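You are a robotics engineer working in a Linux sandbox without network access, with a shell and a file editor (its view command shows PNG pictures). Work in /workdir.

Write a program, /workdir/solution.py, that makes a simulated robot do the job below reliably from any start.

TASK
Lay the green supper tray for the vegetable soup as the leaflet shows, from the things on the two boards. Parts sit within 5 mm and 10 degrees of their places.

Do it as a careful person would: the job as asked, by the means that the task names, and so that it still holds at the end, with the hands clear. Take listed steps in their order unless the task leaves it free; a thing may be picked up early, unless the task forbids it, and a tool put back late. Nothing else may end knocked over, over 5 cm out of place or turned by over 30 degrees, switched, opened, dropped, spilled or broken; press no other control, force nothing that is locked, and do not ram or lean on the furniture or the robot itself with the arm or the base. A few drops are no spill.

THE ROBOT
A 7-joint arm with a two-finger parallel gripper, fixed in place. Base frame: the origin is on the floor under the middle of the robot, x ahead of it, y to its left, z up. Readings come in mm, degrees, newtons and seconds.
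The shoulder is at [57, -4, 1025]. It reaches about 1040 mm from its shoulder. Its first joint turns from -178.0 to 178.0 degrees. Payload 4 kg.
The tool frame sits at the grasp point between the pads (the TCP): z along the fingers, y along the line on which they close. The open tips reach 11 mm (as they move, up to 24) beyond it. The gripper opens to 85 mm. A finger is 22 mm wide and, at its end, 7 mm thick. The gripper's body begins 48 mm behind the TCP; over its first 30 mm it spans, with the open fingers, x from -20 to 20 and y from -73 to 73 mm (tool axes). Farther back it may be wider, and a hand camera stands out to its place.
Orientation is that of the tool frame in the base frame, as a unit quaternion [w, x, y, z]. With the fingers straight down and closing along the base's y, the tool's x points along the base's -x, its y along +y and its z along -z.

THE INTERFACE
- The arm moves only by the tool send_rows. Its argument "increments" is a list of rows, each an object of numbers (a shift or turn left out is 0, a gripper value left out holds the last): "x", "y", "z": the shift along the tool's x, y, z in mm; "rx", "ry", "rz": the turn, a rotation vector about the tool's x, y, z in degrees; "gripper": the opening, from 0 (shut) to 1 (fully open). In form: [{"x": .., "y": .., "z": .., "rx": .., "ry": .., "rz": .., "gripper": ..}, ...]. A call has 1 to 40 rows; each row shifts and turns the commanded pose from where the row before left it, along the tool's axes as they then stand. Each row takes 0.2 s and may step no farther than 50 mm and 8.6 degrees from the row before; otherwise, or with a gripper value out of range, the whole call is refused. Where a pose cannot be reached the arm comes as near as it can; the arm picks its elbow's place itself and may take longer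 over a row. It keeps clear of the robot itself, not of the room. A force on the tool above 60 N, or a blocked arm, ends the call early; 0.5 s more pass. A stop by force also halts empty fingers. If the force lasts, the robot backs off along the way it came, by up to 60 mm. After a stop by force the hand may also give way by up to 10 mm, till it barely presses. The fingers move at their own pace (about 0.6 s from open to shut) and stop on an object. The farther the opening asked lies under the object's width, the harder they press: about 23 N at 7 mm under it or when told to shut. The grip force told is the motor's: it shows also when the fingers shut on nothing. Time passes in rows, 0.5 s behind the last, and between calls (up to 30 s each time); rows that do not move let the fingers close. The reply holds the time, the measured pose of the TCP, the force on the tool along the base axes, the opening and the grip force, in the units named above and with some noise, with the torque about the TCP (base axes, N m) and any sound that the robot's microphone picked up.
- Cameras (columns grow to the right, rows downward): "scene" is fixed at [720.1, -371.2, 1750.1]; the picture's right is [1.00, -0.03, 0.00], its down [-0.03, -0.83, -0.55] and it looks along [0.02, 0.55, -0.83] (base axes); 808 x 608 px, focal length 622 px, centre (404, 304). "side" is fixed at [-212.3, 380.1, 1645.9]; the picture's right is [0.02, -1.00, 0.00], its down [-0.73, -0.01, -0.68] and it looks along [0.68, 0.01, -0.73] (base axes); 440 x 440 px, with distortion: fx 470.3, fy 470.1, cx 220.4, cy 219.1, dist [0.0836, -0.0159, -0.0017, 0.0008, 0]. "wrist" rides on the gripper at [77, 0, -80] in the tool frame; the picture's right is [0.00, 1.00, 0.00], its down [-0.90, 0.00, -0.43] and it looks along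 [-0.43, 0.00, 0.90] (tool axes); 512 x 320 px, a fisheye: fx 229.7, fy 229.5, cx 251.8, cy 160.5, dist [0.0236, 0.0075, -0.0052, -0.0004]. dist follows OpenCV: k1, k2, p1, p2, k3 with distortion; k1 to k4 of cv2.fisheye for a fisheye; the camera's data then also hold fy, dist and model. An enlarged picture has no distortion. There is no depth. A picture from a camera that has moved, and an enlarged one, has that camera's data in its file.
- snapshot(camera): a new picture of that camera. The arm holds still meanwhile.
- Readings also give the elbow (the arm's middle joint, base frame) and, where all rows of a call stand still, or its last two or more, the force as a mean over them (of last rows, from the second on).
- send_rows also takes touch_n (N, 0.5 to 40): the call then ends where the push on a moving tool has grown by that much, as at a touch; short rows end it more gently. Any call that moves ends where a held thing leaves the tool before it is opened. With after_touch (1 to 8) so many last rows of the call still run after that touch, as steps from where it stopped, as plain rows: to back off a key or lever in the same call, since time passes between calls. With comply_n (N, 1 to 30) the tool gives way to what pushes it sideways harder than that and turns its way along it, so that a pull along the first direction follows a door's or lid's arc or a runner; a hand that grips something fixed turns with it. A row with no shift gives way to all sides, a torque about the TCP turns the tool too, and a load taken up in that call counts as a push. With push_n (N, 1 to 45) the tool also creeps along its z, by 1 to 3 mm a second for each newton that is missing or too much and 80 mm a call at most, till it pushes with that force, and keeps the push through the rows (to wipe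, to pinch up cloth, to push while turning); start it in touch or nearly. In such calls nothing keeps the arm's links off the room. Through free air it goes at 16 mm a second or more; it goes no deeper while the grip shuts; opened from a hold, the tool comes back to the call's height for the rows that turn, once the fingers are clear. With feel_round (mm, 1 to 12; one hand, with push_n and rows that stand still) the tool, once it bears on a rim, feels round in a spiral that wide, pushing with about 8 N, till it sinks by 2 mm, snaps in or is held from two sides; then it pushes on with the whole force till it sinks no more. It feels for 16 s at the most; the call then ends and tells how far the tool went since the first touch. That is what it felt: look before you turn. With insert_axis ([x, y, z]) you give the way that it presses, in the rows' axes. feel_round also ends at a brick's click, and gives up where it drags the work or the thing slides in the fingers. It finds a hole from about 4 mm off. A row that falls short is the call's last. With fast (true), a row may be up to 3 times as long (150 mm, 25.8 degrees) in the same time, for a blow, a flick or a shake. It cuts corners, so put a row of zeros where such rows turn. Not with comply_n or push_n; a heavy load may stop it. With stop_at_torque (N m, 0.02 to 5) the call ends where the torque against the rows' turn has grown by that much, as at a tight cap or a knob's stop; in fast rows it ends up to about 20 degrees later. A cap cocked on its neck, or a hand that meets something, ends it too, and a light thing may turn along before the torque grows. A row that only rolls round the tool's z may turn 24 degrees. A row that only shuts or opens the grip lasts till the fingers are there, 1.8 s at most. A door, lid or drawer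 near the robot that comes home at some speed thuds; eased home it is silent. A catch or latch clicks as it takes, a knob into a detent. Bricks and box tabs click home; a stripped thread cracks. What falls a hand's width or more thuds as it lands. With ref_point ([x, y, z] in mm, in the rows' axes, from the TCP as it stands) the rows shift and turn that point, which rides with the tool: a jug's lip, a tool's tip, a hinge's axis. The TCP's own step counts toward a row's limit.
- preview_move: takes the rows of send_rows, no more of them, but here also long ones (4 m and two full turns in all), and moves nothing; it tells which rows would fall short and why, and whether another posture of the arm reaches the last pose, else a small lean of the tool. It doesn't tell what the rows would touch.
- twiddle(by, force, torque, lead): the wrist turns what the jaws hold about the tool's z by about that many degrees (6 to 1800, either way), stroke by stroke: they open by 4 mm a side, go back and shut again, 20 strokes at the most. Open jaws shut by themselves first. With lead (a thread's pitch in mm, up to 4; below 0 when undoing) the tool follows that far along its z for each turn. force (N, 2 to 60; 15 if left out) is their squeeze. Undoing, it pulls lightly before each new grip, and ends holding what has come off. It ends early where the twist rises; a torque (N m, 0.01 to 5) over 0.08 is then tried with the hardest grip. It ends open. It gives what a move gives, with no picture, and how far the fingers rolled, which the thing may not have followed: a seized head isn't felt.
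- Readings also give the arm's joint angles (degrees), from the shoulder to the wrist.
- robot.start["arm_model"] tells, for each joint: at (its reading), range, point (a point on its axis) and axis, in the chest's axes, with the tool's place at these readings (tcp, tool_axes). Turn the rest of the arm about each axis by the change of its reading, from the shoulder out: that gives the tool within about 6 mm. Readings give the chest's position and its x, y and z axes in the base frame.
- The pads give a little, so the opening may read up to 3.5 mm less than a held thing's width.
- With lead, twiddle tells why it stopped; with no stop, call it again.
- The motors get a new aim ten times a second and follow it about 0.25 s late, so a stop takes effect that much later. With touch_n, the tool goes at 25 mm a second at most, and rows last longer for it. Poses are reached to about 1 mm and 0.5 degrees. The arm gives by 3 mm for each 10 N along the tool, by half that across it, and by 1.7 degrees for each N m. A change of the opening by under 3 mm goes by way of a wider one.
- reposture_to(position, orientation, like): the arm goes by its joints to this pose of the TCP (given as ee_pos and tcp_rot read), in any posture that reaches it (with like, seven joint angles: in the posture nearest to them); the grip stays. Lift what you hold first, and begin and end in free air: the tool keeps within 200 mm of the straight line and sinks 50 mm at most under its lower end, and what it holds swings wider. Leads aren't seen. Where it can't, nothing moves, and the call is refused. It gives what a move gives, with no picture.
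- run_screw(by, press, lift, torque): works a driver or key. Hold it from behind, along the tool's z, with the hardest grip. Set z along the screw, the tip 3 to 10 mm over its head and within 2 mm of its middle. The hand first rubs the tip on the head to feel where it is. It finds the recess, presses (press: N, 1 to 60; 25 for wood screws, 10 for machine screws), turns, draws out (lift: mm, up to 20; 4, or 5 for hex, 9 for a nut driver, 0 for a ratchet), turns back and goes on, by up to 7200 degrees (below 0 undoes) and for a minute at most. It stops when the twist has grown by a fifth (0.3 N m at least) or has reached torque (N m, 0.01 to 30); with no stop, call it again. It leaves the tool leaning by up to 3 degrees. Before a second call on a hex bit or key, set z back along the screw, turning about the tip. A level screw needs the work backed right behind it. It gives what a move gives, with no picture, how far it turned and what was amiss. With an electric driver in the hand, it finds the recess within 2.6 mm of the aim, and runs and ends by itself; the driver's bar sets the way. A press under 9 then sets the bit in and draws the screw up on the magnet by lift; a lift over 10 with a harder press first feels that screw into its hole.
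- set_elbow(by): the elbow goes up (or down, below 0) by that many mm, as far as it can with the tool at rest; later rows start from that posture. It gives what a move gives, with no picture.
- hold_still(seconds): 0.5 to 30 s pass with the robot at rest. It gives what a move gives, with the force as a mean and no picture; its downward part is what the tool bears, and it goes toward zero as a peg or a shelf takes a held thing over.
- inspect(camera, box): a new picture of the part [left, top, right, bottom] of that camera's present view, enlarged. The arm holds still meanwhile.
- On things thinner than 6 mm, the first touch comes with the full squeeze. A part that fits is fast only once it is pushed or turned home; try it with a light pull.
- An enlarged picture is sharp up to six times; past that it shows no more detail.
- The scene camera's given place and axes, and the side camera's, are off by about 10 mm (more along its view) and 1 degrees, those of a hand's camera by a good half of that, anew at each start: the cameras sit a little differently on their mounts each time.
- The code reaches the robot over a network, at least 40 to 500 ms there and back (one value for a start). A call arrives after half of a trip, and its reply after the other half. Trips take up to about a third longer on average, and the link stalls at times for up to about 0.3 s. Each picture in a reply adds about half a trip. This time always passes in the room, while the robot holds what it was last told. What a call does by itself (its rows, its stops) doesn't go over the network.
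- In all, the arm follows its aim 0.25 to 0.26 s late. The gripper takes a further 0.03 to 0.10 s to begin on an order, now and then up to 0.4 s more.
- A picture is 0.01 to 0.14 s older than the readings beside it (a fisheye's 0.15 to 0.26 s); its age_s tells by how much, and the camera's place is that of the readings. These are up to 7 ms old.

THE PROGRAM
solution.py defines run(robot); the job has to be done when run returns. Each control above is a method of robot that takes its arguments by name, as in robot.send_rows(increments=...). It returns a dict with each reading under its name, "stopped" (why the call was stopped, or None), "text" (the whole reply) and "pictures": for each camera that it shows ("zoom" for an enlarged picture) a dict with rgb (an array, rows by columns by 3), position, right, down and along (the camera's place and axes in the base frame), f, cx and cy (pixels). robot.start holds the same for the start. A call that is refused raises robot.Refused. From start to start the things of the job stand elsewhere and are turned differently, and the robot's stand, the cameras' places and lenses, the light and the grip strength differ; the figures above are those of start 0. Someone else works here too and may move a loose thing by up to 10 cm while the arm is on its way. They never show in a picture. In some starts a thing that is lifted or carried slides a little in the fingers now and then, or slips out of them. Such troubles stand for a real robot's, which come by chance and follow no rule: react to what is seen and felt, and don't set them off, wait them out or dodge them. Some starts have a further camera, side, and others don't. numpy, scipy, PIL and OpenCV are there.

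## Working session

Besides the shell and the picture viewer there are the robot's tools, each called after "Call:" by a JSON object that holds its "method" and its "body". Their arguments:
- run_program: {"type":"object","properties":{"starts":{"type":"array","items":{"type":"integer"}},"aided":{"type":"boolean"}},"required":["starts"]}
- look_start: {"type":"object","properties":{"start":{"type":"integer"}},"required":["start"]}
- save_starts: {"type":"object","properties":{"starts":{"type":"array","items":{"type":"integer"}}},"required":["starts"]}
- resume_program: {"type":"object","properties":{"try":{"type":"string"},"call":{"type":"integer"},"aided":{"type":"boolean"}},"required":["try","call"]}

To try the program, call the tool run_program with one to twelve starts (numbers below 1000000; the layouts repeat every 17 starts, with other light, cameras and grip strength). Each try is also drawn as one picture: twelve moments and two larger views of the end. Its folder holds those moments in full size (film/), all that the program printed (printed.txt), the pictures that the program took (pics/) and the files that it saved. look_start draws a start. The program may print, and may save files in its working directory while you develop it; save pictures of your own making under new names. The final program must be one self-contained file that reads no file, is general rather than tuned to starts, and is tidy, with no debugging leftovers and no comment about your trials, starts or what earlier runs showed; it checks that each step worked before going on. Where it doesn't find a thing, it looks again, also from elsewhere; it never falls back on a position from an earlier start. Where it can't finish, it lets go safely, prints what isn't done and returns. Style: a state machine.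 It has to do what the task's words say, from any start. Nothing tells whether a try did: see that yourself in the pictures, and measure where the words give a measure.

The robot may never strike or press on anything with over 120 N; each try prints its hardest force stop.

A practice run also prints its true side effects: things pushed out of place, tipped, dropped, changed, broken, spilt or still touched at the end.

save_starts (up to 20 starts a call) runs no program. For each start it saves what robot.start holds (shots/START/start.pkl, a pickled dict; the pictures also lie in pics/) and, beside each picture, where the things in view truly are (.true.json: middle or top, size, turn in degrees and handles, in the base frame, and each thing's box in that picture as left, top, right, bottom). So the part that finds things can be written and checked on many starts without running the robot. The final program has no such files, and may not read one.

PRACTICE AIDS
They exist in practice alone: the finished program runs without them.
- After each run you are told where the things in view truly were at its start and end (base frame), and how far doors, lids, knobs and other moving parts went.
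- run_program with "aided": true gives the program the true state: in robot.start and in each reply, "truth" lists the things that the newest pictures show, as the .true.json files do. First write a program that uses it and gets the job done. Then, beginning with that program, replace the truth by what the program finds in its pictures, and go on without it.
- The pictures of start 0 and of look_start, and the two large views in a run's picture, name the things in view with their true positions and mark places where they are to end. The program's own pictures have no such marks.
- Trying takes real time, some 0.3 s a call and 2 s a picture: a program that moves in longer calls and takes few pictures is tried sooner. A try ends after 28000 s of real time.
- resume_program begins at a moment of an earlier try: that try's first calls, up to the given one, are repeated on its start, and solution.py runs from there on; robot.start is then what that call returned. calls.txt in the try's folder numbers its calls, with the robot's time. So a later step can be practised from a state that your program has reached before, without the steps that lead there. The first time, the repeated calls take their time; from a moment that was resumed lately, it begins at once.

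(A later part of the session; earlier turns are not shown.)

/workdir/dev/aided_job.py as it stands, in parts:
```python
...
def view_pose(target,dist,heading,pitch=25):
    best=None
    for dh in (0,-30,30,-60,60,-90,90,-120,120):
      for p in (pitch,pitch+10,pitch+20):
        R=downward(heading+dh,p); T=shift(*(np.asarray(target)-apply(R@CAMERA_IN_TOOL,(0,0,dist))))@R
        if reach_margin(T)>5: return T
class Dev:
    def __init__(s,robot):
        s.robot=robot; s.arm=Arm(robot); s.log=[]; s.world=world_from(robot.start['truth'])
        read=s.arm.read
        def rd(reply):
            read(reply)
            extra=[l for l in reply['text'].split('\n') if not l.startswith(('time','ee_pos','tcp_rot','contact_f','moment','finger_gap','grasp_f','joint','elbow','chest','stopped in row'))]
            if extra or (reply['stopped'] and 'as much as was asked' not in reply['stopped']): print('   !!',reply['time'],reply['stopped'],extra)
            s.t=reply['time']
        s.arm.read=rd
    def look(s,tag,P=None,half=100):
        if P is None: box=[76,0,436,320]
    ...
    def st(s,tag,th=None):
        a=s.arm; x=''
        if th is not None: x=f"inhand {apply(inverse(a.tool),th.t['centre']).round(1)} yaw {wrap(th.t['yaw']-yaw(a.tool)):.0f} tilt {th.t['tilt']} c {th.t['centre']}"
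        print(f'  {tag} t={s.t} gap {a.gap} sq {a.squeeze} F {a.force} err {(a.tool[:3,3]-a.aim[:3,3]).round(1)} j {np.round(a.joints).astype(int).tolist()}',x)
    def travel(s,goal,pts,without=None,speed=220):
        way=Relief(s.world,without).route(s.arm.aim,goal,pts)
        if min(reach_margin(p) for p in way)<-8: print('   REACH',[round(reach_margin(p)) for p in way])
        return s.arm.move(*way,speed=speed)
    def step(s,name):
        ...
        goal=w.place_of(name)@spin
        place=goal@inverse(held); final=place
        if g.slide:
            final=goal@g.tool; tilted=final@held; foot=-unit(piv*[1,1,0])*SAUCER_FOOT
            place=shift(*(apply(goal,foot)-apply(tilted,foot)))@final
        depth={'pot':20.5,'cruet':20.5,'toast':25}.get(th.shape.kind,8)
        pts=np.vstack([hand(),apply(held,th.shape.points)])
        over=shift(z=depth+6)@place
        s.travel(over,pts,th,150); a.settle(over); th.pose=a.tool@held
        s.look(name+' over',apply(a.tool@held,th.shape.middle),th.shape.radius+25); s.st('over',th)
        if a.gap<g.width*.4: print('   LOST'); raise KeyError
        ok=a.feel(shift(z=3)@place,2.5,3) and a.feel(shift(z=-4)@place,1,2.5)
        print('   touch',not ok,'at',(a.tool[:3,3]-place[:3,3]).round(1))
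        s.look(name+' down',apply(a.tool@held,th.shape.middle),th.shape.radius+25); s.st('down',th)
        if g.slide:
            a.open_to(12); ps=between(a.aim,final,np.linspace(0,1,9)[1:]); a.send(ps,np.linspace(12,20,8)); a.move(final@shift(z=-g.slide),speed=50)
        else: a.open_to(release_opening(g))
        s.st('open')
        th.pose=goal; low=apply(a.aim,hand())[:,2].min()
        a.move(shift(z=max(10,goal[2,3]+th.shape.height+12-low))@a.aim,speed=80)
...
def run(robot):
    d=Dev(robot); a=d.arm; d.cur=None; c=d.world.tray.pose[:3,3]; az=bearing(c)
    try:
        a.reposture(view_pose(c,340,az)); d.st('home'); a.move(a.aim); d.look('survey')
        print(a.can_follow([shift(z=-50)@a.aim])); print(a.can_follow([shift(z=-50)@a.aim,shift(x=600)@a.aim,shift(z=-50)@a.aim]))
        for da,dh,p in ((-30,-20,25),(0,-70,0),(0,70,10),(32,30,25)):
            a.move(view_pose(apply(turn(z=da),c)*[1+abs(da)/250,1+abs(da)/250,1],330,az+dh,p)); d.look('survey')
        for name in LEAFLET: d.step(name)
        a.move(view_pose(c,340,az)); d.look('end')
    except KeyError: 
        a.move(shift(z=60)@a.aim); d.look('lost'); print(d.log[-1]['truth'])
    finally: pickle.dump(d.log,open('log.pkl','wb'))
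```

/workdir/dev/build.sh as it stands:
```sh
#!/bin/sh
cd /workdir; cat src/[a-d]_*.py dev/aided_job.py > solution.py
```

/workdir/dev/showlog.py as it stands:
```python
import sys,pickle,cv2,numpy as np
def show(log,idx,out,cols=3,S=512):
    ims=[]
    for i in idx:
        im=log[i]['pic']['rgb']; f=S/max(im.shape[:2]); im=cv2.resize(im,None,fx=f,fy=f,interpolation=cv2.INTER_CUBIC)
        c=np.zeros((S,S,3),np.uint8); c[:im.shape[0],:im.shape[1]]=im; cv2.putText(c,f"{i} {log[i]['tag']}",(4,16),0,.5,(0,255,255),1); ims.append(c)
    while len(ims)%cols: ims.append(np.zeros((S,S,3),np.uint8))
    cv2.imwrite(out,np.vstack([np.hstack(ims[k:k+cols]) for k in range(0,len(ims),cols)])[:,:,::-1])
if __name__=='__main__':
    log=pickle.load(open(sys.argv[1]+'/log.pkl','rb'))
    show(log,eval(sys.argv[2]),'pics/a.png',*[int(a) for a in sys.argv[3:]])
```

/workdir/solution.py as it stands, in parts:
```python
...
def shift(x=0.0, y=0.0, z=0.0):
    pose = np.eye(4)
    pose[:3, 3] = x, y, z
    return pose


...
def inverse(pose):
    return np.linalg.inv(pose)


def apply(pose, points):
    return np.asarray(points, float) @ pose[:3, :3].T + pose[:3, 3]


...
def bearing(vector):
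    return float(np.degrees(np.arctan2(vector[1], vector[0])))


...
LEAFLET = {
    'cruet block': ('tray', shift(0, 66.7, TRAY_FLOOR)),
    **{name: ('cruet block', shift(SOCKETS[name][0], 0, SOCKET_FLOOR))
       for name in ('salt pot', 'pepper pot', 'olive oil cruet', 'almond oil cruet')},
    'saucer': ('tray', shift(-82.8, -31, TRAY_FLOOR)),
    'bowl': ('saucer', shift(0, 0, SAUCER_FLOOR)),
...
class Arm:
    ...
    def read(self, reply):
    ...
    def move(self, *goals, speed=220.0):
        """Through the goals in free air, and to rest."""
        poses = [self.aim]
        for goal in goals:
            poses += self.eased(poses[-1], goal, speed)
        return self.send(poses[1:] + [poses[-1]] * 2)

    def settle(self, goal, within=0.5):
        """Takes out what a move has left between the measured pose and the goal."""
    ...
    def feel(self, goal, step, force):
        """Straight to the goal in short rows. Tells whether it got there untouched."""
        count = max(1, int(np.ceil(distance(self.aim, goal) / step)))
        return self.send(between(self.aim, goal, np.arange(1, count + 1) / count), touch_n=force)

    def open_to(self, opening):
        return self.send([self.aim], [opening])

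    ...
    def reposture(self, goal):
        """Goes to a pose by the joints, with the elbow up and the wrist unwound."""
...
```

```bash
cd /workdir; cut -c1-260 runs/009_start0/printed.txt | grep -v "mean force" | head -120
```

```text
  home t=9.2 gap 85.1 sq 0.1 F [-0.2  0.6 -0.3] err [0. 0. 0.] j [23, 21, -18, 104, 17, 32, -19] 
{'stopped': None, 'text': 'every row is in reach', 'every row is in reach': '', 'truth': [{'name': 'green supper tray', 'centre': [524.0, 327.0, 738.0], 'size': [320.0, 215.0, 16.0], 'yaw': -41.0, 'tilt': 0, 'foot_top_z': [730.0, 746.0]}, {'name': 'cruet block
{'stopped': None, 'text': 'would fall short: row 2, 3 (row 2: joint 4 at its end (1 is at the shoulder); short by 257.0 mm and 0.0 degrees; another posture of the arm reaches the last pose)', 'would fall short': 'row 2, 3 (row 2: joint 4 at its end (1 is at th
cruet block score 21.0 pick -46.0 [-14. -14.   0.] place -41.0 [-13. -15.   0.]
   MOVED cruet block [  6. -30.   0.] -1 at cruet block pre 49.3
  down True t=61.3 gap 66.0 sq 0.0 F [-0.7  0.1  0. ] err [-0.8 -0.3  0.1] j [24, 74, 20, 37, 9, 58, -71] inhand [-23.6  -0.7  10.5] yaw 0 tilt 0 c [819.0, 120.0, 752.0]
  around t=61.3 gap 66.0 sq 0.0 F [-0.7  0.1  0. ] err [-0.8 -0.3  0.1] j [24, 74, 20, 37, 9, 58, -71] inhand [-23.6  -0.7  10.5] yaw 0 tilt 0 c [819.0, 120.0, 752.0]
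  shut t=63.5 gap 54.0 sq 23.0 F [ 0.3  0.  -0.1] err [-0.6 -0.2  0.6] j [24, 73, 20, 37, 9, 58, -71] 
  lifted t=65.7 gap 54.0 sq 22.7 F [-0.5 -0.3 -2. ] err [-1.1  0.6 -0.1] j [24, 71, 20, 36, 9, 61, -70] inhand [-23.8   0.4  11.2] yaw 0 tilt 0 c [818.0, 120.0, 781.0]
  over t=79.8 gap 54.0 sq 22.6 F [-0.7  1.  -1.7] err [0.1 0.7 0.3] j [60, 61, 23, 67, 12, 54, -97] inhand [-25.5   0.3  15. ] yaw 0 tilt 4 c [568.0, 377.0, 756.0]
   touch True at [1.4 1.8 3.1]
  down t=83.8 gap 54.0 sq 22.8 F [0.7 0.2 0.1] err [0. 0. 0.] j [59, 62, 21, 66, 14, 54, -98] inhand [-25.   -0.3  12.9] yaw 0 tilt 0 c [569.0, 379.0, 747.0]
  open t=85.5 gap 61.1 sq 0.0 F [-0.1 -0.2  0.3] err [-1.1 -0.6  0.3] j [59, 62, 21, 67, 14, 53, -98] 
   RESULT cruet block [-0.2  2.1  0.8] 0 tilt 0
salt pot score 28.4 pick -1.0 [0. 0. 0.] place 34.0 [-0. -0.  0.]
  down True t=112.8 gap 45.1 sq 0.1 F [-0.1  0.6 -0.6] err [ 0.1  0.9 -0.6] j [6, 54, -10, 70, 9, 56, -17] inhand [-0.1  1.  19.6] yaw -45 tilt 0 c [650.0, 110.0, 769.0]
  around t=112.8 gap 45.1 sq 0.1 F [-0.1  0.6 -0.6] err [ 0.1  0.9 -0.6] j [6, 54, -10, 70, 9, 56, -17] inhand [-0.1  1.  19.6] yaw -45 tilt 0 c [650.0, 110.0, 769.0]
  shut t=115.0 gap 30.8 sq 22.9 F [0.2 0.1 2.1] err [0.6 0.  0.7] j [5, 54, -11, 70, 10, 57, -18] 
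  lifted t=117.2 gap 30.8 sq 22.7 F [ 0.3 -1.2 -1. ] err [ 1.   0.  -0.4] j [5, 52, -11, 68, 9, 60, -18] inhand [-0.9  0.2 20.8] yaw -46 tilt 0 c [650.0, 110.0, 798.0]
  over t=128.3 gap 30.8 sq 21.9 F [ 0.1  0.8 -0.4] err [-0.2  0.4  1.2] j [31, 57, -18, 60, 16, 66, -14] inhand [-1.3 -0.1 20.6] yaw -50 tilt 0 c [550.0, 395.0, 798.0]
   touch True at [-0.8  0.7  0.3]
  down t=133.9 gap 30.8 sq 22.7 F [ 0.3 -0.2  0.5] err [0. 0. 0.] j [31, 59, -18, 61, 17, 62, -14] inhand [-1.   0.5 20.2] yaw -50 tilt 0 c [550.0, 395.0, 771.0]
  open t=135.6 gap 37.8 sq 0.1 F [ 0.5  0.1 -0.9] err [-0.1  0.  -0.1] j [31, 59, -18, 61, 17, 63, -14] 
   RESULT salt pot [-1.5  0.4  0. ] -5 tilt 0
pepper pot score 25.9 pick -1.0 [0. 0. 0.] place 19.0 [-0. -0.  0.]
  down True t=163.4 gap 44.9 sq 0.2 F [ 0.5  1.1 -0.2] err [-0.5 -0.8  0.1] j [6, 69, -8, 36, 7, 75, -12] inhand [ 0.4 -0.6 20.3] yaw -45 tilt 0 c [749.0, 109.0, 769.0]
  around t=163.4 gap 44.9 sq 0.2 F [ 0.5  1.1 -0.2] err [-0.5 -0.8  0.1] j [6, 69, -8, 36, 7, 75, -12] inhand [ 0.4 -0.6 20.3] yaw -45 tilt 0 c [749.0, 109.0, 769.0]
  shut t=165.3 gap 30.6 sq 22.7 F [-0.8  0.9 -0.3] err [-0.5 -0.6  0.5] j [6, 69, -8, 36, 7, 75, -12] 
  lifted t=167.6 gap 30.6 sq 22.8 F [ 0.1  0.6 -1.2] err [-0.7 -0.9 -0.6] j [7, 67, -8, 34, 7, 79, -12] inhand [-0.3  0.3 20.6] yaw -45 tilt 0 c [748.0, 108.0, 798.0]
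  over t=180.7 gap 30.6 sq 22.9 F [ 0.5  0.3 -1.4] err [ 0.4 -0.7 -0.5] j [30, 57, -12, 57, 11, 66, -21] inhand [-0.2 -0.2 21.7] yaw -38 tilt 0 c [587.0, 362.0, 795.0]
   touch True at [-0.5  1.2  1.1]
  down t=185.7 gap 30.6 sq 22.8 F [ 0.2 -0.7 -0.7] err [0. 0. 0.] j [30, 59, -11, 58, 11, 63, -22] inhand [-0.3 -0.4 20.8] yaw -38 tilt 0 c [586.0, 364.0, 771.0]
  open t=187.4 gap 37.6 sq 0.1 F [-0.4  0.4  0.3] err [-0.1  0.   0. ] j [30, 59, -11, 58, 11, 63, -22] 
   RESULT pepper pot [-1.3 -0.2  0. ] 7 tilt 0
olive oil cruet score 34.7 pick 14.0 [-0. -0.  0.] place -11.0 [0. 0. 0.]
  down True t=215.8 gap 49.8 sq 0.1 F [-0.9 -0.4 -0.4] err [ 0.2 -0.4 -1.3] j [10, 61, -11, 50, 10, 70, -4] inhand [-0.1 -0.4 11.9] yaw -60 tilt 0 c [700.0, 159.0, 797.0]
  around t=215.8 gap 49.8 sq 0.1 F [-0.9 -0.4 -0.4] err [ 0.2 -0.4 -1.3] j [10, 61, -11, 50, 10, 70, -4] inhand [-0.1 -0.4 11.9] yaw -60 tilt 0 c [700.0, 159.0, 797.0]
  shut t=218.1 gap 35.8 sq 22.8 F [ 0.3  0.4 -1. ] err [ 0.5  0.  -1. ] j [10, 61, -11, 50, 10, 69, -4] 
  lifted t=220.4 gap 35.8 sq 22.8 F [-1.2  0.9 -1.2] err [ 0.   0.7 -1.2] j [10, 59, -11, 48, 10, 73, -4] inhand [-0.9 -0.5 12. ] yaw -60 tilt 0 c [699.0, 160.0, 827.0]
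  over t=231.1 gap 35.8 sq 21.8 F [-0.6  0.1 -1.7] err [ 0.3 -0.2 -0.2] j [40, 54, -6, 61, 5, 66, -57] inhand [-0.8 -0.4 12. ] yaw -60 tilt 0 c [514.0, 427.0, 824.0]
   touch True at [1.6 0.  0.6]
  down t=235.9 gap 35.8 sq 22.9 F [ 0.2 -0.6 -0.2] err [0. 0. 0.] j [40, 56, -6, 62, 6, 63, -57] inhand [-0.1 -0.3 12.3] yaw -60 tilt 0 c [516.0, 427.0, 798.0]
  open t=237.5 gap 43.0 sq 0.0 F [ 0.6  0.6 -0.6] err [0. 0. 0.] j [40, 56, -6, 62, 6, 63, -57] 
   RESULT olive oil cruet [1.5 1.5 0.5] 0 tilt 0
almond oil cruet score 35.0 pick -1.0 [0. 0. 0.] place -11.0 [0. 0. 0.]
  down True t=267.9 gap 50.0 sq 0.0 F [-0.1 -0.3  0.4] err [-0.5 -1.7 -0.6] j [0, 58, -12, 57, 11, 66, -12] inhand [ 0.4 -1.6 12.6] yaw -45 tilt 0 c [698.0, 60.0, 797.0]
  around t=267.9 gap 50.0 sq 0.0 F [-0.1 -0.3  0.4] err [-0.5 -1.7 -0.6] j [0, 58, -12, 57, 11, 66, -12] inhand [ 0.4 -1.6 12.6] yaw -45 tilt 0 c [698.0, 60.0, 797.0]
  shut t=270.0 gap 34.9 sq 23.0 F [0.4 0.1 0.3] err [ 0.1 -1.2 -0.7] j [0, 58, -12, 57, 11, 66, -12] 
  lifted t=272.2 gap 34.9 sq 22.3 F [-0.6 -0.5 -2.4] err [ 1.  -1.1 -1.1] j [0, 56, -12, 55, 10, 69, -11] inhand [-0.  -0.  12.1] yaw -45 tilt 0 c [699.0, 59.0, 827.0]
  over t=283.1 gap 34.9 sq 22.7 F [ 0.1  0.2 -1.3] err [1.  0.3 0.4] j [28, 58, -7, 51, 6, 71, -45] inhand [ 0.   0.3 14.9] yaw -45 tilt 0 c [625.0, 330.0, 822.0]
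   touch True at [1.2 0.5 3.2]
  down t=287.7 gap 34.9 sq 22.9 F [-0.3 -0.2  0.4] err [0. 0. 0.] j [27, 60, -9, 52, 8, 68, -46] inhand [-0.1  0.5 15.2] yaw -45 tilt 0 c [625.0, 330.0, 798.0]
  open t=289.8 gap 42.9 sq 0.1 F [0.4 0.1 0.5] err [0.1 0.  0. ] j [27, 60, -9, 52, 8, 68, -46] 
   RESULT almond oil cruet [0.8 0.5 0.5] 0 tilt 0
saucer score 28.0 pick -20.0 [ 42. -15.   0.] place 4.0 [45.  3.  0.]
  down True t=327.1 gap 17.1 sq 0.0 F [-0.6  0.3  0.6] err [-1.5  0.4  0.8] j [74, 51, 4, 112, 2, -28, -95] inhand [  1.8 -31.6  62.1] yaw -30 tilt 0 c [288.0, 665.0, 749.0]
  around t=327.1 gap 17.1 sq 0.0 F [-0.6  0.3  0.6] err [-1.5  0.4  0.8] j [74, 51, 4, 112, 2, -28, -95] inhand [  1.8 -31.6  62.1] yaw -30 tilt 0 c [288.0, 665.0, 749.0]
  shut t=328.9 gap 5.2 sq 20.8 F [1.2 0.1 1.8] err [-1.4  0.4  1.7] j [74, 51, 4, 113, 2, -29, -95] 
  lifted t=331.1 gap 4.2 sq 19.8 F [-0.8 -1.1 -0.8] err [-0.8  1.1 -1.3] j [74, 47, 3, 112, 2, -24, -95] inhand [  1.4 -23.5  69.1] yaw -29 tilt 14 c [288.0, 665.0, 766.0]
  over t=340.6 gap 4.2 sq 19.4 F [ 0.8  0.4 -0.3] err [-0.2 -0.  -0. ] j [-30, 79, -74, 113, 65, 28, -62] inhand [  1.1 -23.2  69.1] yaw -29 tilt 14 c [442.0, 363.0, 768.0]
   touch False at [-0.4 -1.6 -3.8]
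  down t=345.2 gap 4.2 sq 19.9 F [-0.6 -0.2  0.6] err [-0.4 -1.6  0.2] j [-30, 80, -72, 113, 66, 27, -62] inhand [  1.6 -24.4  68.9] yaw -29 tilt 13 c [442.0, 362.0, 751.0]
  open t=352.0 gap 19.8 sq 0.1 F [-1.   0.3 -0.9] err [-1.2 -1.7  0.4] j [-34, 82, -73, 113, 66, 29, -59] 
   RESULT saucer [-0.7  2.1  0.8] -1 tilt 0
bowl score 35.4 pick 55.0 [-3. -5.  0.] place 63.0 [-3. -5.  0.]
  down True t=379.9 gap 17.6 sq 0.0 F [-0.7 -0.1 -0.8] err [-0.   0.7 -0.8] j [49, 72, -59, 52, 61, 82, -38] inhand [-0.7 47.9 38.4] yaw -105 tilt 0 c [384.0, 553.0, 766.0]
  around t=379.9 gap 17.6 sq 0.0 F [-0.7 -0.1 -0.8] err [-0.   0.7 -0.8] j [49, 72, -59, 52, 61, 82, -38] inhand [-0.7 47.9 38.4] yaw -105 tilt 0 c [384.0, 553.0, 766.0]
  shut t=381.8 gap 4.3 sq 20.5 F [ 1.5 -0.9  1.2] err [0.2 0.7 0.1] j [49, 71, -58, 52, 61, 82, -38] 
  lifted t=384.0 gap 4.3 sq 19.9 F [ 0.8 -0.4 -0.7] err [-0.7  2.4 -1.4] j [49, 69, -59, 50, 59, 85, -37] inhand [-1.2 45.1 40.4] yaw -105 tilt 3 c [381.0, 556.0, 793.0]
  over t=394.1 gap 4.2 sq 20.0 F [-0.1 -0.3 -0.4] err [-0.1 -0.3  1. ] j [19, 60, -64, 92, 64, 70, -36] inhand [ 1.4 43.9 51.6] yaw -103 tilt 6 c [441.0, 363.0, 768.0]
   touch True at [-0.3  0.2 12.2]
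  down t=396.1 gap 4.2 sq 20.3 F [ 0.6  0.1 -1.2] err [0. 0. 0.] j [19, 60, -64, 92, 64, 70, -36] inhand [ 1.7 45.3 50. ] yaw -104 tilt 5 c [442.0, 363.0, 767.0]
  open t=397.7 gap 17.9 sq 0.1 F [-0.4  0.7 -0.2] err [ 0.3 -0.2  0.8] j [19, 60, -64, 92, 64, 70, -36] 
   RESULT bowl [-2.6  3.  -0.5] 3 tilt 0
toast rack score 32.5 pick -50.0 [-8. -6.  0.] place 49.0 [ 8. -7.  0.]
  down True t=426.4 gap 68.4 sq 0.1 F [0.4 0.3 0.2] err [ 0.4 -0.3  1.3] j [47, 60, -43, 79, 50, 67, -151] inhand [-1.   0.1 14. ] yaw 90 tilt 0 c [301.0, 484.0, 754.0]
  around t=426.4 gap 68.4 sq 0.1 F [0.4 0.3 0.2] err [ 0.4 -0.3  1.3] j [47, 60, -43, 79, 50, 67, -151] inhand [-1.   0.1 14. ] yaw 90 tilt 0 c [301.0, 484.0, 754.0]
  shut t=428.6 gap 52.2 sq 22.6 F [ 0.2  0.5 -0.8] err [ 0.4 -0.2  1.4] j [47, 60, -43, 79, 50, 67, -151] 
  lifted t=431.1 gap 0.2 sq 13.1 F [ 0.3  0.2 -0.2] err [0. 0. 0.] j [47, 58, -45, 78, 49, 70, -150] inhand [-4.1  0.2 43.6] yaw 91 tilt 0 c [301.0, 483.0, 754.0]
  over t=444.4 gap 0.2 sq 13.6 F [-0.2 -0.1 -0.3] err [ 0.1 -0.3  0.7] j [-11, 68, -68, 89, 71, 60, -22] inhand [ 2.000e-01 -3.686e+02  2.360e+01] yaw -8 tilt 0 c [301.0, 483.0, 754.0]
   LOST
[{'name': 'green supper tray', 'centre': [524.0, 327.0, 738.0], 'size': [320.0, 215.0, 16.0], 'yaw': -41.0, 'tilt': 0, 'foot_top_z': [730.0, 746.0]}, {'name': 'cruet block', 'centre': [569.0, 379.0, 747.0], 'size': [200.0, 54.0, 26.0], 'yaw': -41.0, 'tilt': 0,
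```

```bash
cd /workdir; cut -c1-260 runs/009_start6/printed.txt | grep -v "mean force" | tail -32; ls -la runs/009_start6 
```

```text
  down t=162.2 gap 30.9 sq 31.1 F [-0.4 -0.1 -0.4] err [0. 0. 0.] j [26, 53, -16, 74, 21, 46, -29] inhand [-0.4 -0.2 20.8] yaw -39 tilt 0 c [593.0, 346.0, 771.0]
  open t=163.7 gap 38.5 sq 0.1 F [-0.4 -0.3 -0.2] err [0. 0. 0.] j [26, 53, -16, 74, 21, 46, -29] 
   RESULT pepper pot [ 0.1 -0.3  0. ] 6 tilt 0
olive oil cruet score 34.7 pick 12.0 [-0. -0.  0.] place -11.0 [0. 0. 0.]
  down True t=189.9 gap 50.4 sq 0.1 F [-0.7 -0.5 -0.3] err [ 1.1 -0.4 -1.5] j [7, 63, -18, 47, 16, 72, -8] inhand [-1.  -0.6 11.7] yaw -60 tilt 0 c [710.0, 151.0, 797.0]
  around t=189.9 gap 50.4 sq 0.1 F [-0.7 -0.5 -0.3] err [ 1.1 -0.4 -1.5] j [7, 63, -18, 47, 16, 72, -8] inhand [-1.  -0.6 11.7] yaw -60 tilt 0 c [710.0, 151.0, 797.0]
  shut t=191.2 gap 35.9 sq 30.3 F [-0.3  0.2 -0.4] err [ 1.1 -0.2 -1. ] j [7, 63, -18, 47, 16, 72, -8] 
  lifted t=193.3 gap 35.9 sq 31.3 F [ 0.5  0.5 -1.1] err [ 0.8 -0.6 -1. ] j [7, 61, -18, 45, 16, 75, -8] inhand [-0.9  0.3 12.2] yaw -60 tilt 0 c [710.0, 150.0, 827.0]
  over t=204.9 gap 35.9 sq 31.0 F [-0.3  0.2 -1.5] err [-0.4  0.9  0.6] j [36, 53, -13, 64, 11, 64, -59] inhand [-1.4  0.6 11.8] yaw -60 tilt 0 c [519.0, 410.0, 825.0]
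   touch True at [0.2 1.8 0.5]
  down t=209.2 gap 35.9 sq 30.8 F [-0.8  0.2  0. ] err [0. 0. 0.] j [36, 55, -12, 65, 11, 61, -59] inhand [-1.   0.4 12.2] yaw -60 tilt 0 c [520.0, 411.0, 798.0]
  open t=210.6 gap 42.7 sq 0.0 F [-0.6  0.5  0.3] err [0. 0. 0.] j [36, 55, -12, 65, 11, 61, -59] 
   RESULT olive oil cruet [-1.3  1.7  0.5] 0 tilt 0
almond oil cruet score 35.0 pick -3.0 [0. 0. 0.] place -11.0 [0. 0. 0.]
  down True t=235.9 gap 49.8 sq 0.0 F [-0.7  0.1 -0.2] err [0.3 1.3 0.2] j [-1, 60, -15, 55, 14, 67, -15] inhand [-0.3  1.3 13.4] yaw -45 tilt 0 c [705.0, 52.0, 797.0]
  around t=235.9 gap 49.8 sq 0.0 F [-0.7  0.1 -0.2] err [0.3 1.3 0.2] j [-1, 60, -15, 55, 14, 67, -15] inhand [-0.3  1.3 13.4] yaw -45 tilt 0 c [705.0, 52.0, 797.0]
  shut t=237.4 gap 35.1 sq 31.0 F [ 0.1  0.  -0.1] err [0.4 1.4 0.4] j [-1, 60, -16, 55, 14, 67, -15] 
  lifted t=239.5 gap 35.1 sq 30.5 F [ 0.4  0.5 -1.4] err [1.3 0.4 0.3] j [-1, 58, -16, 52, 14, 71, -15] inhand [-0.3  0.4 13.5] yaw -45 tilt 1 c [706.0, 52.0, 827.0]
  over t=249.5 gap 35.1 sq 30.5 F [-0.6 -1.1 -1.7] err [ 0.9 -0.4  0.2] j [24, 59, -13, 51, 11, 72, -46] inhand [-0.6  0.1 12.8] yaw -45 tilt 1 c [631.0, 315.0, 825.0]
   touch True at [ 1.2 -0.5  0.6]
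  down t=254.4 gap 35.1 sq 31.0 F [-0.3  1.3 -0.2] err [0. 0. 0.] j [24, 60, -14, 52, 13, 69, -47] inhand [ 0.1 -0.1 13.7] yaw -45 tilt 1 c [632.0, 315.0, 798.0]
  open t=255.7 gap 42.7 sq 0.1 F [-0.6  0.4 -0.1] err [-0.2  0.   0. ] j [24, 60, -14, 53, 13, 68, -47] 
   RESULT almond oil cruet [0.8 0.5 0.5] 0 tilt 0
saucer score 28.1 pick -15.0 [ 43. -12.   0.] place 4.0 [45.  3.  0.]
  down True t=289.7 gap 17.3 sq 0.1 F [ 0.5 -0.3  0.6] err [0.3 0.5 0. ] j [81, 50, 9, 120, 9, -35, -102] inhand [ -0.  -31.8  61. ] yaw -30 tilt 0 c [233.0, 641.0, 749.0]
  around t=289.7 gap 17.3 sq 0.1 F [ 0.5 -0.3  0.6] err [0.3 0.5 0. ] j [81, 50, 9, 120, 9, -35, -102] inhand [ -0.  -31.8  61. ] yaw -30 tilt 0 c [233.0, 641.0, 749.0]
  shut t=291.0 gap 5.0 sq 28.5 F [0.1 0.6 2.6] err [0.1 0.5 1.3] j [81, 50, 9, 120, 9, -36, -102] 
  lifted t=293.1 gap 3.7 sq 26.8 F [-0.2  0.1 -0.6] err [-1.   1.   1.2] j [81, 45, 8, 120, 9, -30, -102] inhand [ -0.6 -23.5  68.4] yaw -30 tilt 13 c [231.0, 641.0, 769.0]
   !! 295.9 stopped in row 8: the held thing left the tool; the commanded pose is now the measured one []
  over t=303.0 gap 0.1 sq 23.5 F [ 0.1 -0.2  0.8] err [-1.1 -0.7  0.3] j [5, 47, -5, 114, 107, -43, -119] inhand [-204.  -215.6  290.4] yaw -50 tilt 0 c [221.0, 623.0, 749.0]
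   LOST
[{'name': 'green supper tray', 'centre': [529.0, 310.0, 738.0], 'size': [320.0, 215.0, 16.0], 'yaw': -41.0, 'tilt': 0, 'foot_top_z': [730.0, 746.0]}, {'name': 'cruet block', 'centre': [575.0, 362.0, 747.0], 'size': [200.0, 54.0, 26.0], 'yaw': -41.0, 'tilt': 0,
total 6600
drwxr-xr-x  4 agent agent    4096 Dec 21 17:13 .
drwxr-xr-x 13 agent agent    4096 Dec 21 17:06 ..
-rw-r--r--  1 agent agent    3296 Jan  1  1970 calls.txt
drwxr-xr-x  2 agent agent    4096 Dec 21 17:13 film
-rw-r--r--  1 agent agent 1704732 Jan  1  1970 film.png
-rw-r--r--  1 agent agent 4969547 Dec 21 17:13 log.pkl
drwxr-xr-x  2 agent agent    4096 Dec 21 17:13 pics
-rw-r--r--  1 agent agent   19612 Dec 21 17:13 printed.txt
-rw-r--r--  1 agent agent   35797 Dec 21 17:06 solution.py
```

View /workdir/runs/009_start0/film.png

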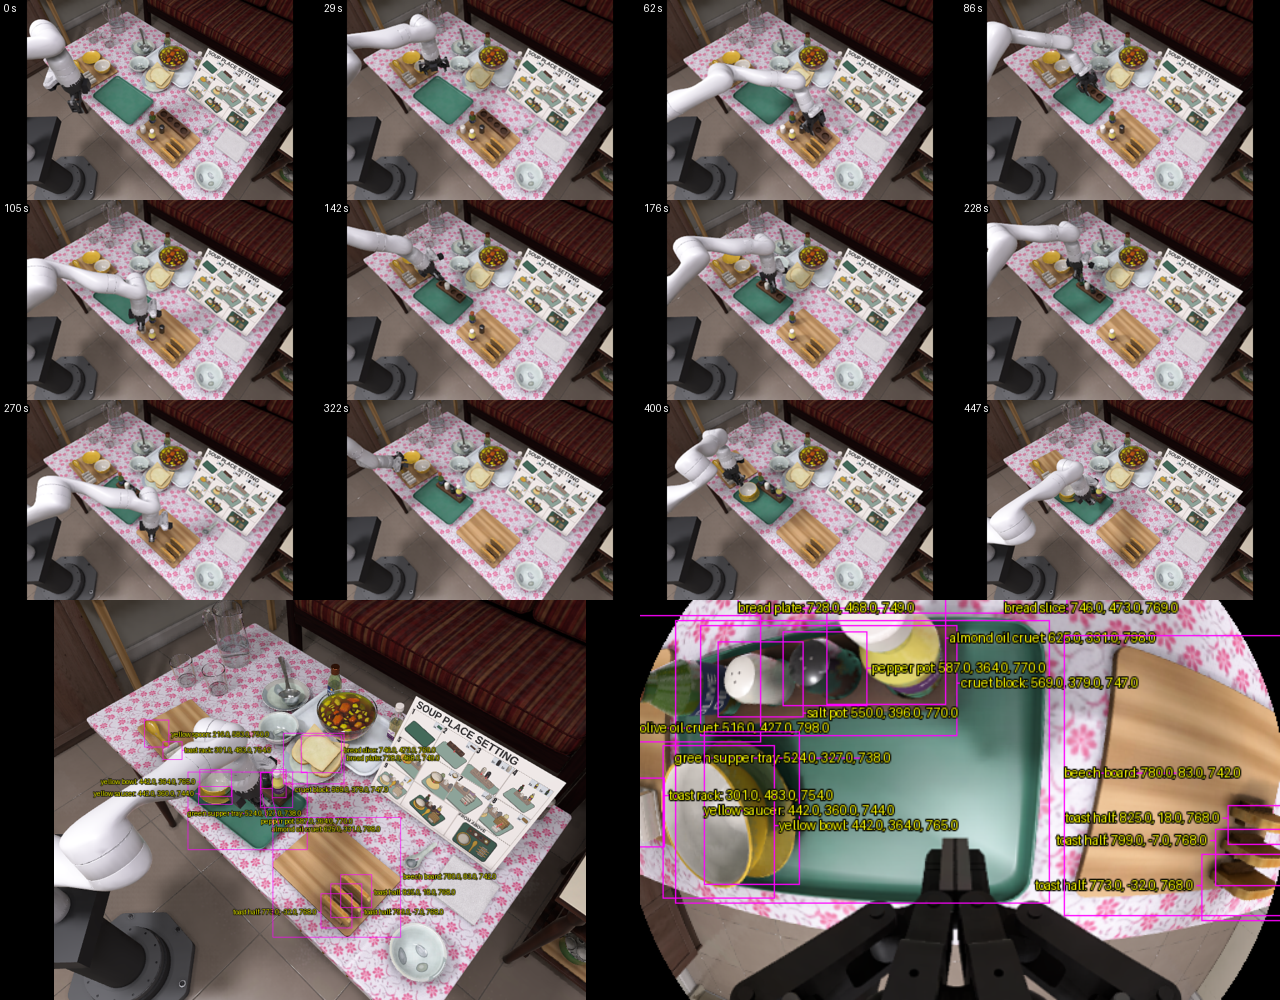

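```bash
cd /workdir; sed -i "s/im=log\[i\]\['pic'\]\['rgb'\];/p=log[i]['pic']; im=p['rgb'] if 'rgb' in p else cv2.imdecode(p['jpg'],1);/" dev/showlog.py; python - <<'E'
import pickle
l=pickle.load(open('runs/009_start0/log.pkl','rb'))
print([(i,e['tag']) for i,e in enumerate(l)])
E
python dev/showlog.py runs/009_start0 "range(0,12)" 4 450; grep -n "mean force" runs/009_start0/printed.txt | cut -c1-200 | head -70 | tail -30
```

```text
[(0, 'survey'), (1, 'survey'), (2, 'survey'), (3, 'survey'), (4, 'survey'), (5, 'cruet block view'), (6, 'cruet block pre'), (7, 'cruet block pre'), (8, 'cruet block around'), (9, 'cruet block lifted'), (10, 'cruet block over'), (11, 'cruet block down'), (12, 'cruet block check'), (13, 'salt pot view'), (14, 'salt pot pre'), (15, 'salt pot around'), (16, 'salt pot lifted'), (17, 'salt pot over'), (18, 'salt pot down'), (19, 'salt pot check'), (20, 'pepper pot view'), (21, 'pepper pot pre'), (22, 'pepper pot around'), (23, 'pepper pot lifted'), (24, 'pepper pot over'), (25, 'pepper pot down'), (26, 'pepper pot check'), (27, 'olive oil cruet view'), (28, 'olive oil cruet pre'), (29, 'olive oil cruet around'), (30, 'olive oil cruet lifted'), (31, 'olive oil cruet over'), (32, 'olive oil cruet down'), (33, 'olive oil cruet check'), (34, 'almond oil cruet view'), (35, 'almond oil cruet pre'), (36, 'almond oil cruet around'), (37, 'almond oil cruet lifted'), (38, 'almond oil cruet over'), (39, 'almond oil cruet down'), (40, 'almond oil cruet check'), (41, 'saucer view'), (42, 'saucer pre'), (43, 'saucer around'), (44, 'saucer lifted'), (45, 'saucer over'), (46, 'saucer down'), (47, 'saucer check'), (48, 'bowl view'), (49, 'bowl pre'), (50, 'bowl around'), (51, 'bowl lifted'), (52, 'bowl over'), (53, 'bowl down'), (54, 'bowl check'), (55, 'toast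 rack view'), (56, 'toast rack pre'), (57, 'toast rack around'), (58, 'toast rack lifted'), (59, 'toast rack over'), (60, 'lost')]
66:   !! 155.5 None ['mean force: [-0.03, 0.38, 0.21]']
67:   !! 157.6 None ['mean force: [-0.26, 0.0, -0.22]']
68:   !! 159.2 None ['mean force: [-0.35, -0.28, 0.12]']
69:   !! 160.8 None ['mean force: [0.26, -0.23, 0.13]']
72:   !! 165.3 None ['mean force: [0.02, 0.0, 0.33]']
74:   !! 167.6 None ['mean force: [0.01, -0.25, -0.21]']
76:   !! 175.8 None ['mean force: [0.2, 0.09, -0.66]']
77:   !! 177.5 None ['mean force: [-0.03, 0.06, -0.6]']
78:   !! 179.1 None ['mean force: [-0.1, 0.1, -0.71]']
79:   !! 180.7 None ['mean force: [0.1, 0.04, -0.85]']
83:   !! 187.4 None ['mean force: [-0.02, -0.33, -0.07]']
85:   !! 189.8 None ['mean force: [0.27, 0.19, 0.04]']
86:   !! 193.3 None ['mean force: [-0.26, 0.03, -0.01]']
87:   !! 194.7 None ['mean force: [-0.04, -0.32, -0.17]']
89:   !! 199.4 None ['mean force: [0.11, 0.07, 0.08]']
91:   !! 202.9 None ['mean force: [0.1, 0.21, 0.06]']
92:   !! 206.5 None ['mean force: [-0.06, -0.34, -0.31]']
93:   !! 208.6 None ['mean force: [0.14, -0.23, -0.2]']
94:   !! 210.2 None ['mean force: [-0.17, 0.33, -0.16]']
95:   !! 211.8 None ['mean force: [-0.17, 0.03, 0.13]']
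98:   !! 218.1 None ['mean force: [0.05, 0.11, -0.09]']
100:   !! 220.4 None ['mean force: [-0.23, -0.3, -1.14]']
102:   !! 227.8 None ['mean force: [0.19, 0.36, -1.71]']
103:   !! 229.5 None ['mean force: [-0.31, -0.04, -1.42]']
104:   !! 231.1 None ['mean force: [0.22, -0.15, -1.32]']
108:   !! 237.5 None ['mean force: [0.2, 0.0, -0.05]']
110:   !! 240.5 None ['mean force: [0.36, -0.14, 0.03]']
111:   !! 244.1 None ['mean force: [-0.03, 0.06, -0.18]']
112:   !! 245.5 None ['mean force: [-0.28, 0.02, -0.11]']
114:   !! 251.6 None ['mean force: [-0.05, -0.05, -0.04]']
```

View /workdir/pics/a.png

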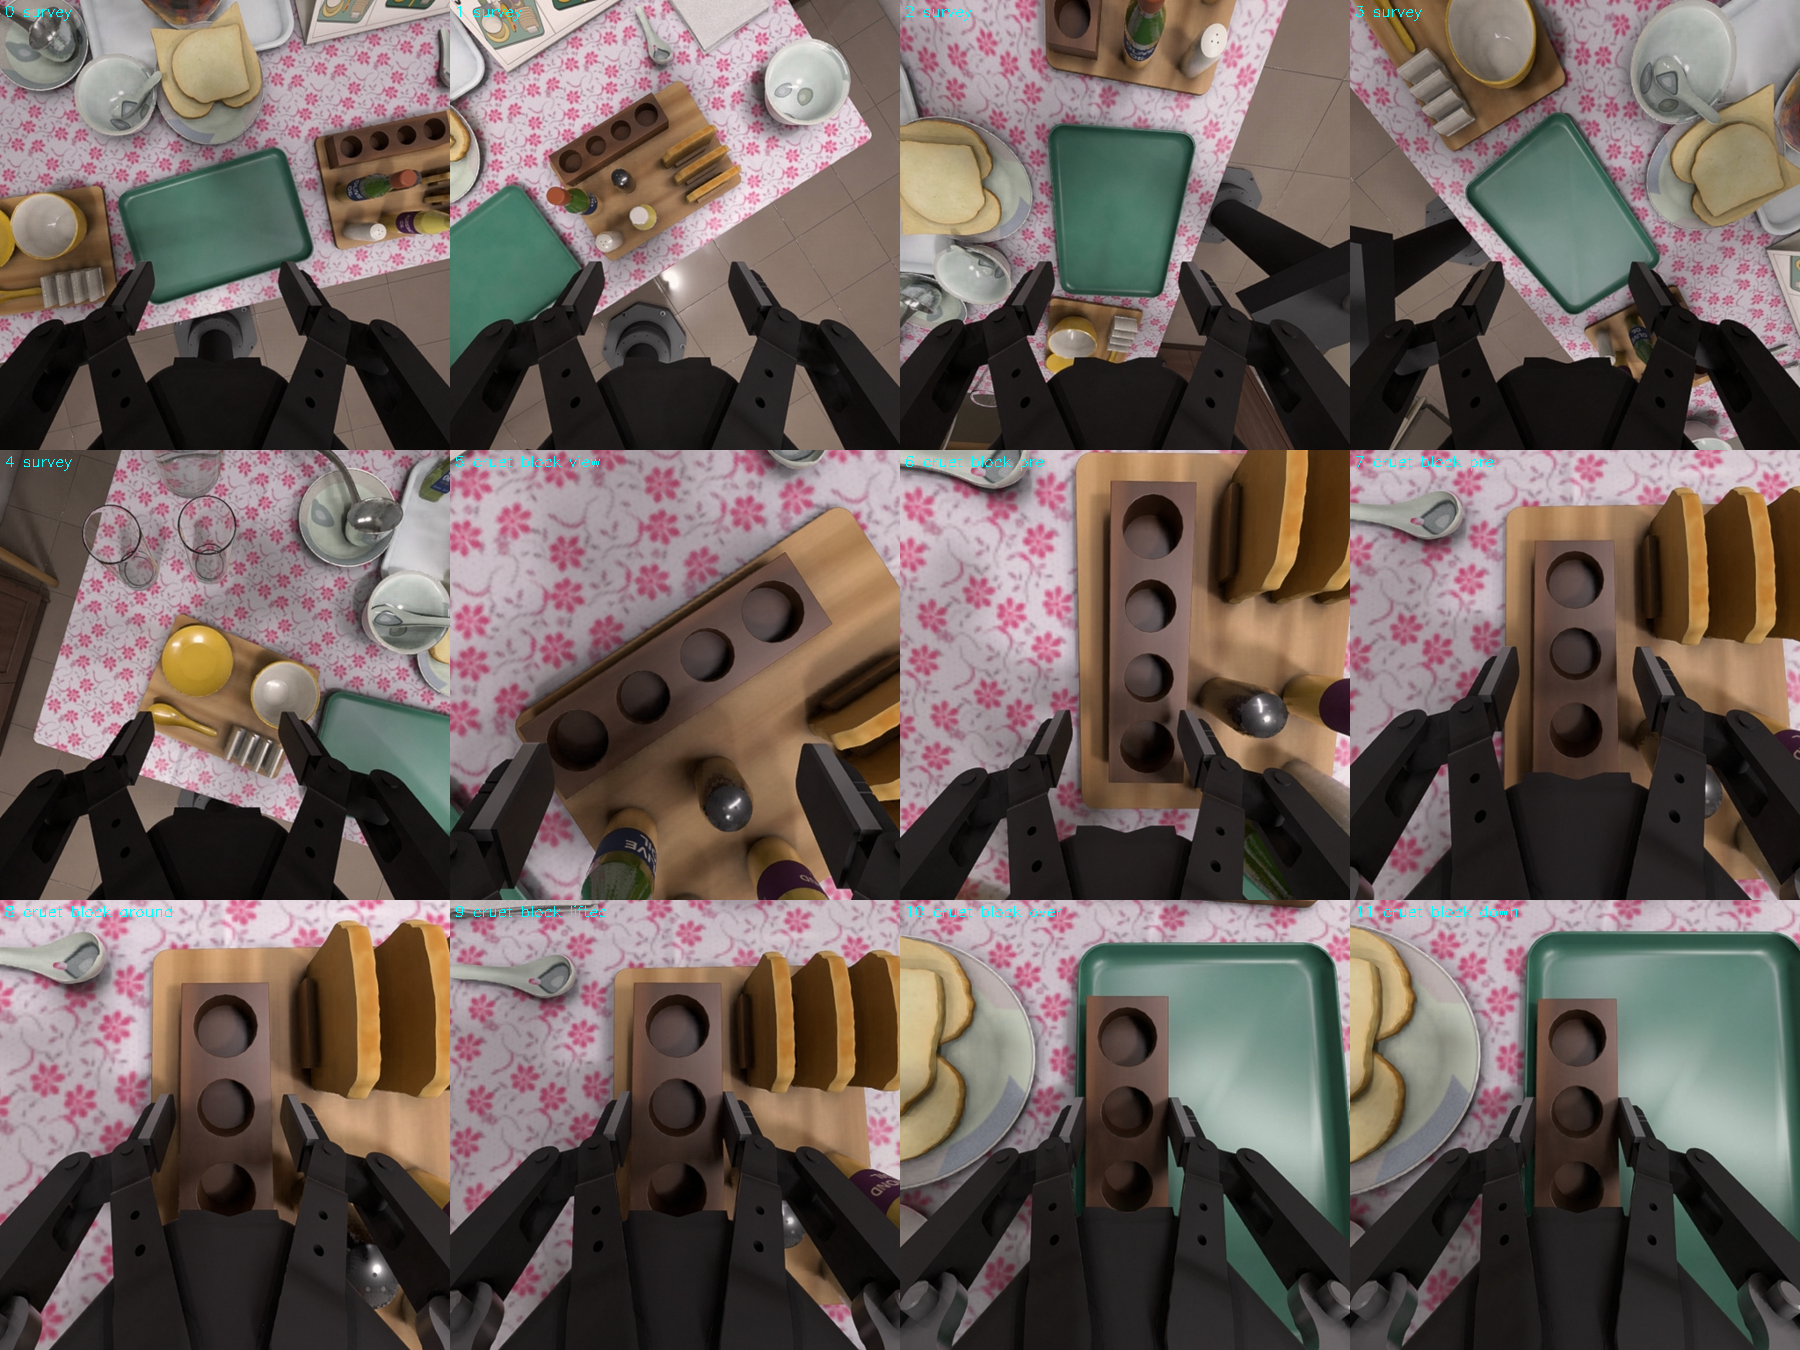

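```bash
cd /workdir; python dev/showlog.py runs/009_start0 "[13,14,17,21,24,28,31,38,42,44,45,47,49,52,54,56,57,58]" 6 330
```

```text
(no output)
```

View /workdir/pics/a.png

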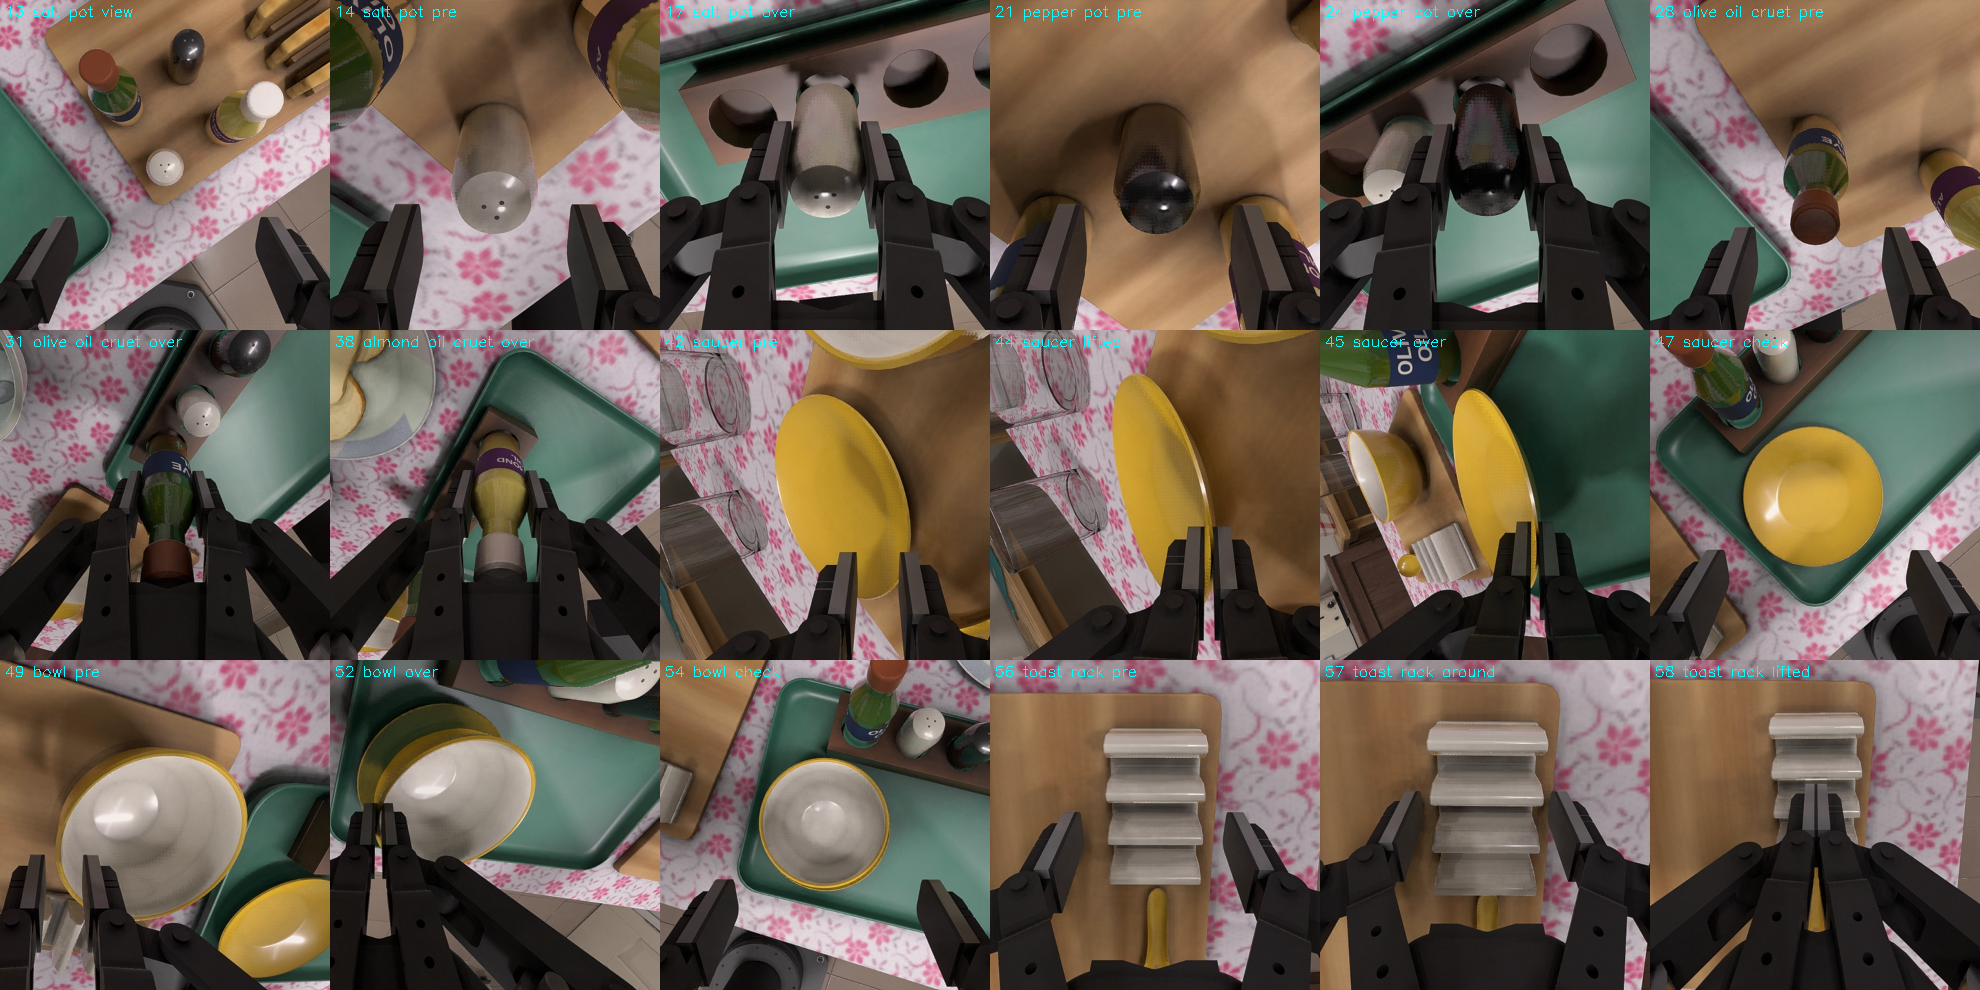

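```bash
cd /workdir
python - <<'E'
p='dev/aided_job.py'; s=open(p).read()
a=s.index("            extra=[l for l"); b=s.index("            s.t=reply['time']")
s=s[:a]+"""            extra=[l for l in reply['text'].split('\\n') if not l.startswith(('time','ee_pos','tcp_rot','contact_f','moment','finger_gap','grasp_f','joint','elbow','chest','stopped in row','mean force'))]
            if extra or (reply['stopped'] and 'as much as was asked' not in reply['stopped']): print('   !!',reply['time'],reply['stopped'],extra,reply['ee_pos'])
            s.trace.append((reply['time'],s.cur,s.arm.tool.copy(),reply['finger_gap'],reply['truth']))
"""+s[b:]
s=s.replace("s.log=[];","s.log=[]; s.trace=[]; s.cur=None;")
s=s.replace("pickle.dump(d.log,open('log.pkl','wb'))","pickle.dump(d.log,open('log.pkl','wb')); pickle.dump(d.trace,open('trace.pkl','wb'))")
s=s.replace("        s.travel(over,pts,th,150); a.settle(over);","""        if a.gap<max(1.5,g.width*.4): print('   LOST at lift'); raise KeyError
        over=shift(z=10)@over; pts=np.vstack([pts,apply(inverse(a.tool)@shift(z=-8)@a.tool@held,th.shape.points)])
        if not s.travel(over,pts,th,150): print('   LOST on way',a.tool[:3,3].round(),a.gap); raise KeyError
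        a.settle(over);""")
s=s.replace("if a.gap<g.width*.4: print('   LOST')","if a.gap<max(1.5,g.width*.4): print('   LOST over')")
s=s.replace("        ok=a.feel(shift(z=3)@place,2.5,3)","""        dz=(apply(a.tool@held,th.shape.middle)-th.t['centre']); print('   slid',dz.round(1))
        if np.linalg.norm(dz)>2.5 and not g.slide: place=shift(*dz)@place; a.move(shift(*dz*[1,1,0])@a.aim)
        ok=a.feel(shift(z=3)@place,2.5,3)""")
a=s.index("        print(a.can_follow"); b=s.index("        for da,dh,p in")
s=s[:a]+s[b:]
a=s.index("        for name in LEAFLET: d.step(name)"); b=s.index("    finally:")
s=s[:a]+"""        for name in LEAFLET:
            for k in range(3):
                try:
                    d.step(name); break
                except KeyError:
                    th=d.world.parts[name]; P=a.tool[:3,3]*[1,1,0]+[0,0,745]
                    a.move(shift(z=max(0,900-a.aim[2,3]))@a.aim); a.open_to(85); a.move(view_pose(P,280,bearing(P))); d.look('lost'); print('   NOW',th.t)
                    if th.t['tilt']>(30 if name=='spoon' else 15):
                        d.look('lying',th.t['centre'],100); a.move(view_pose(th.t['centre'],230,bearing(P)+60,5)); d.look('lying',th.t['centre'],100); break
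            if abs(a.joints[2])>40: 
                a.reposture(shift(z=max(0,950-a.aim[2,3]))@a.aim); d.st('repost')
        a.move(view_pose(c,340,az)); d.look('end')
"""+s[b:]
s=s.replace("import pickle","import pickle\n")
open(p,'w').write(s)
E
dev/build.sh; python -c "import solution"
```

```text
(no output)
```

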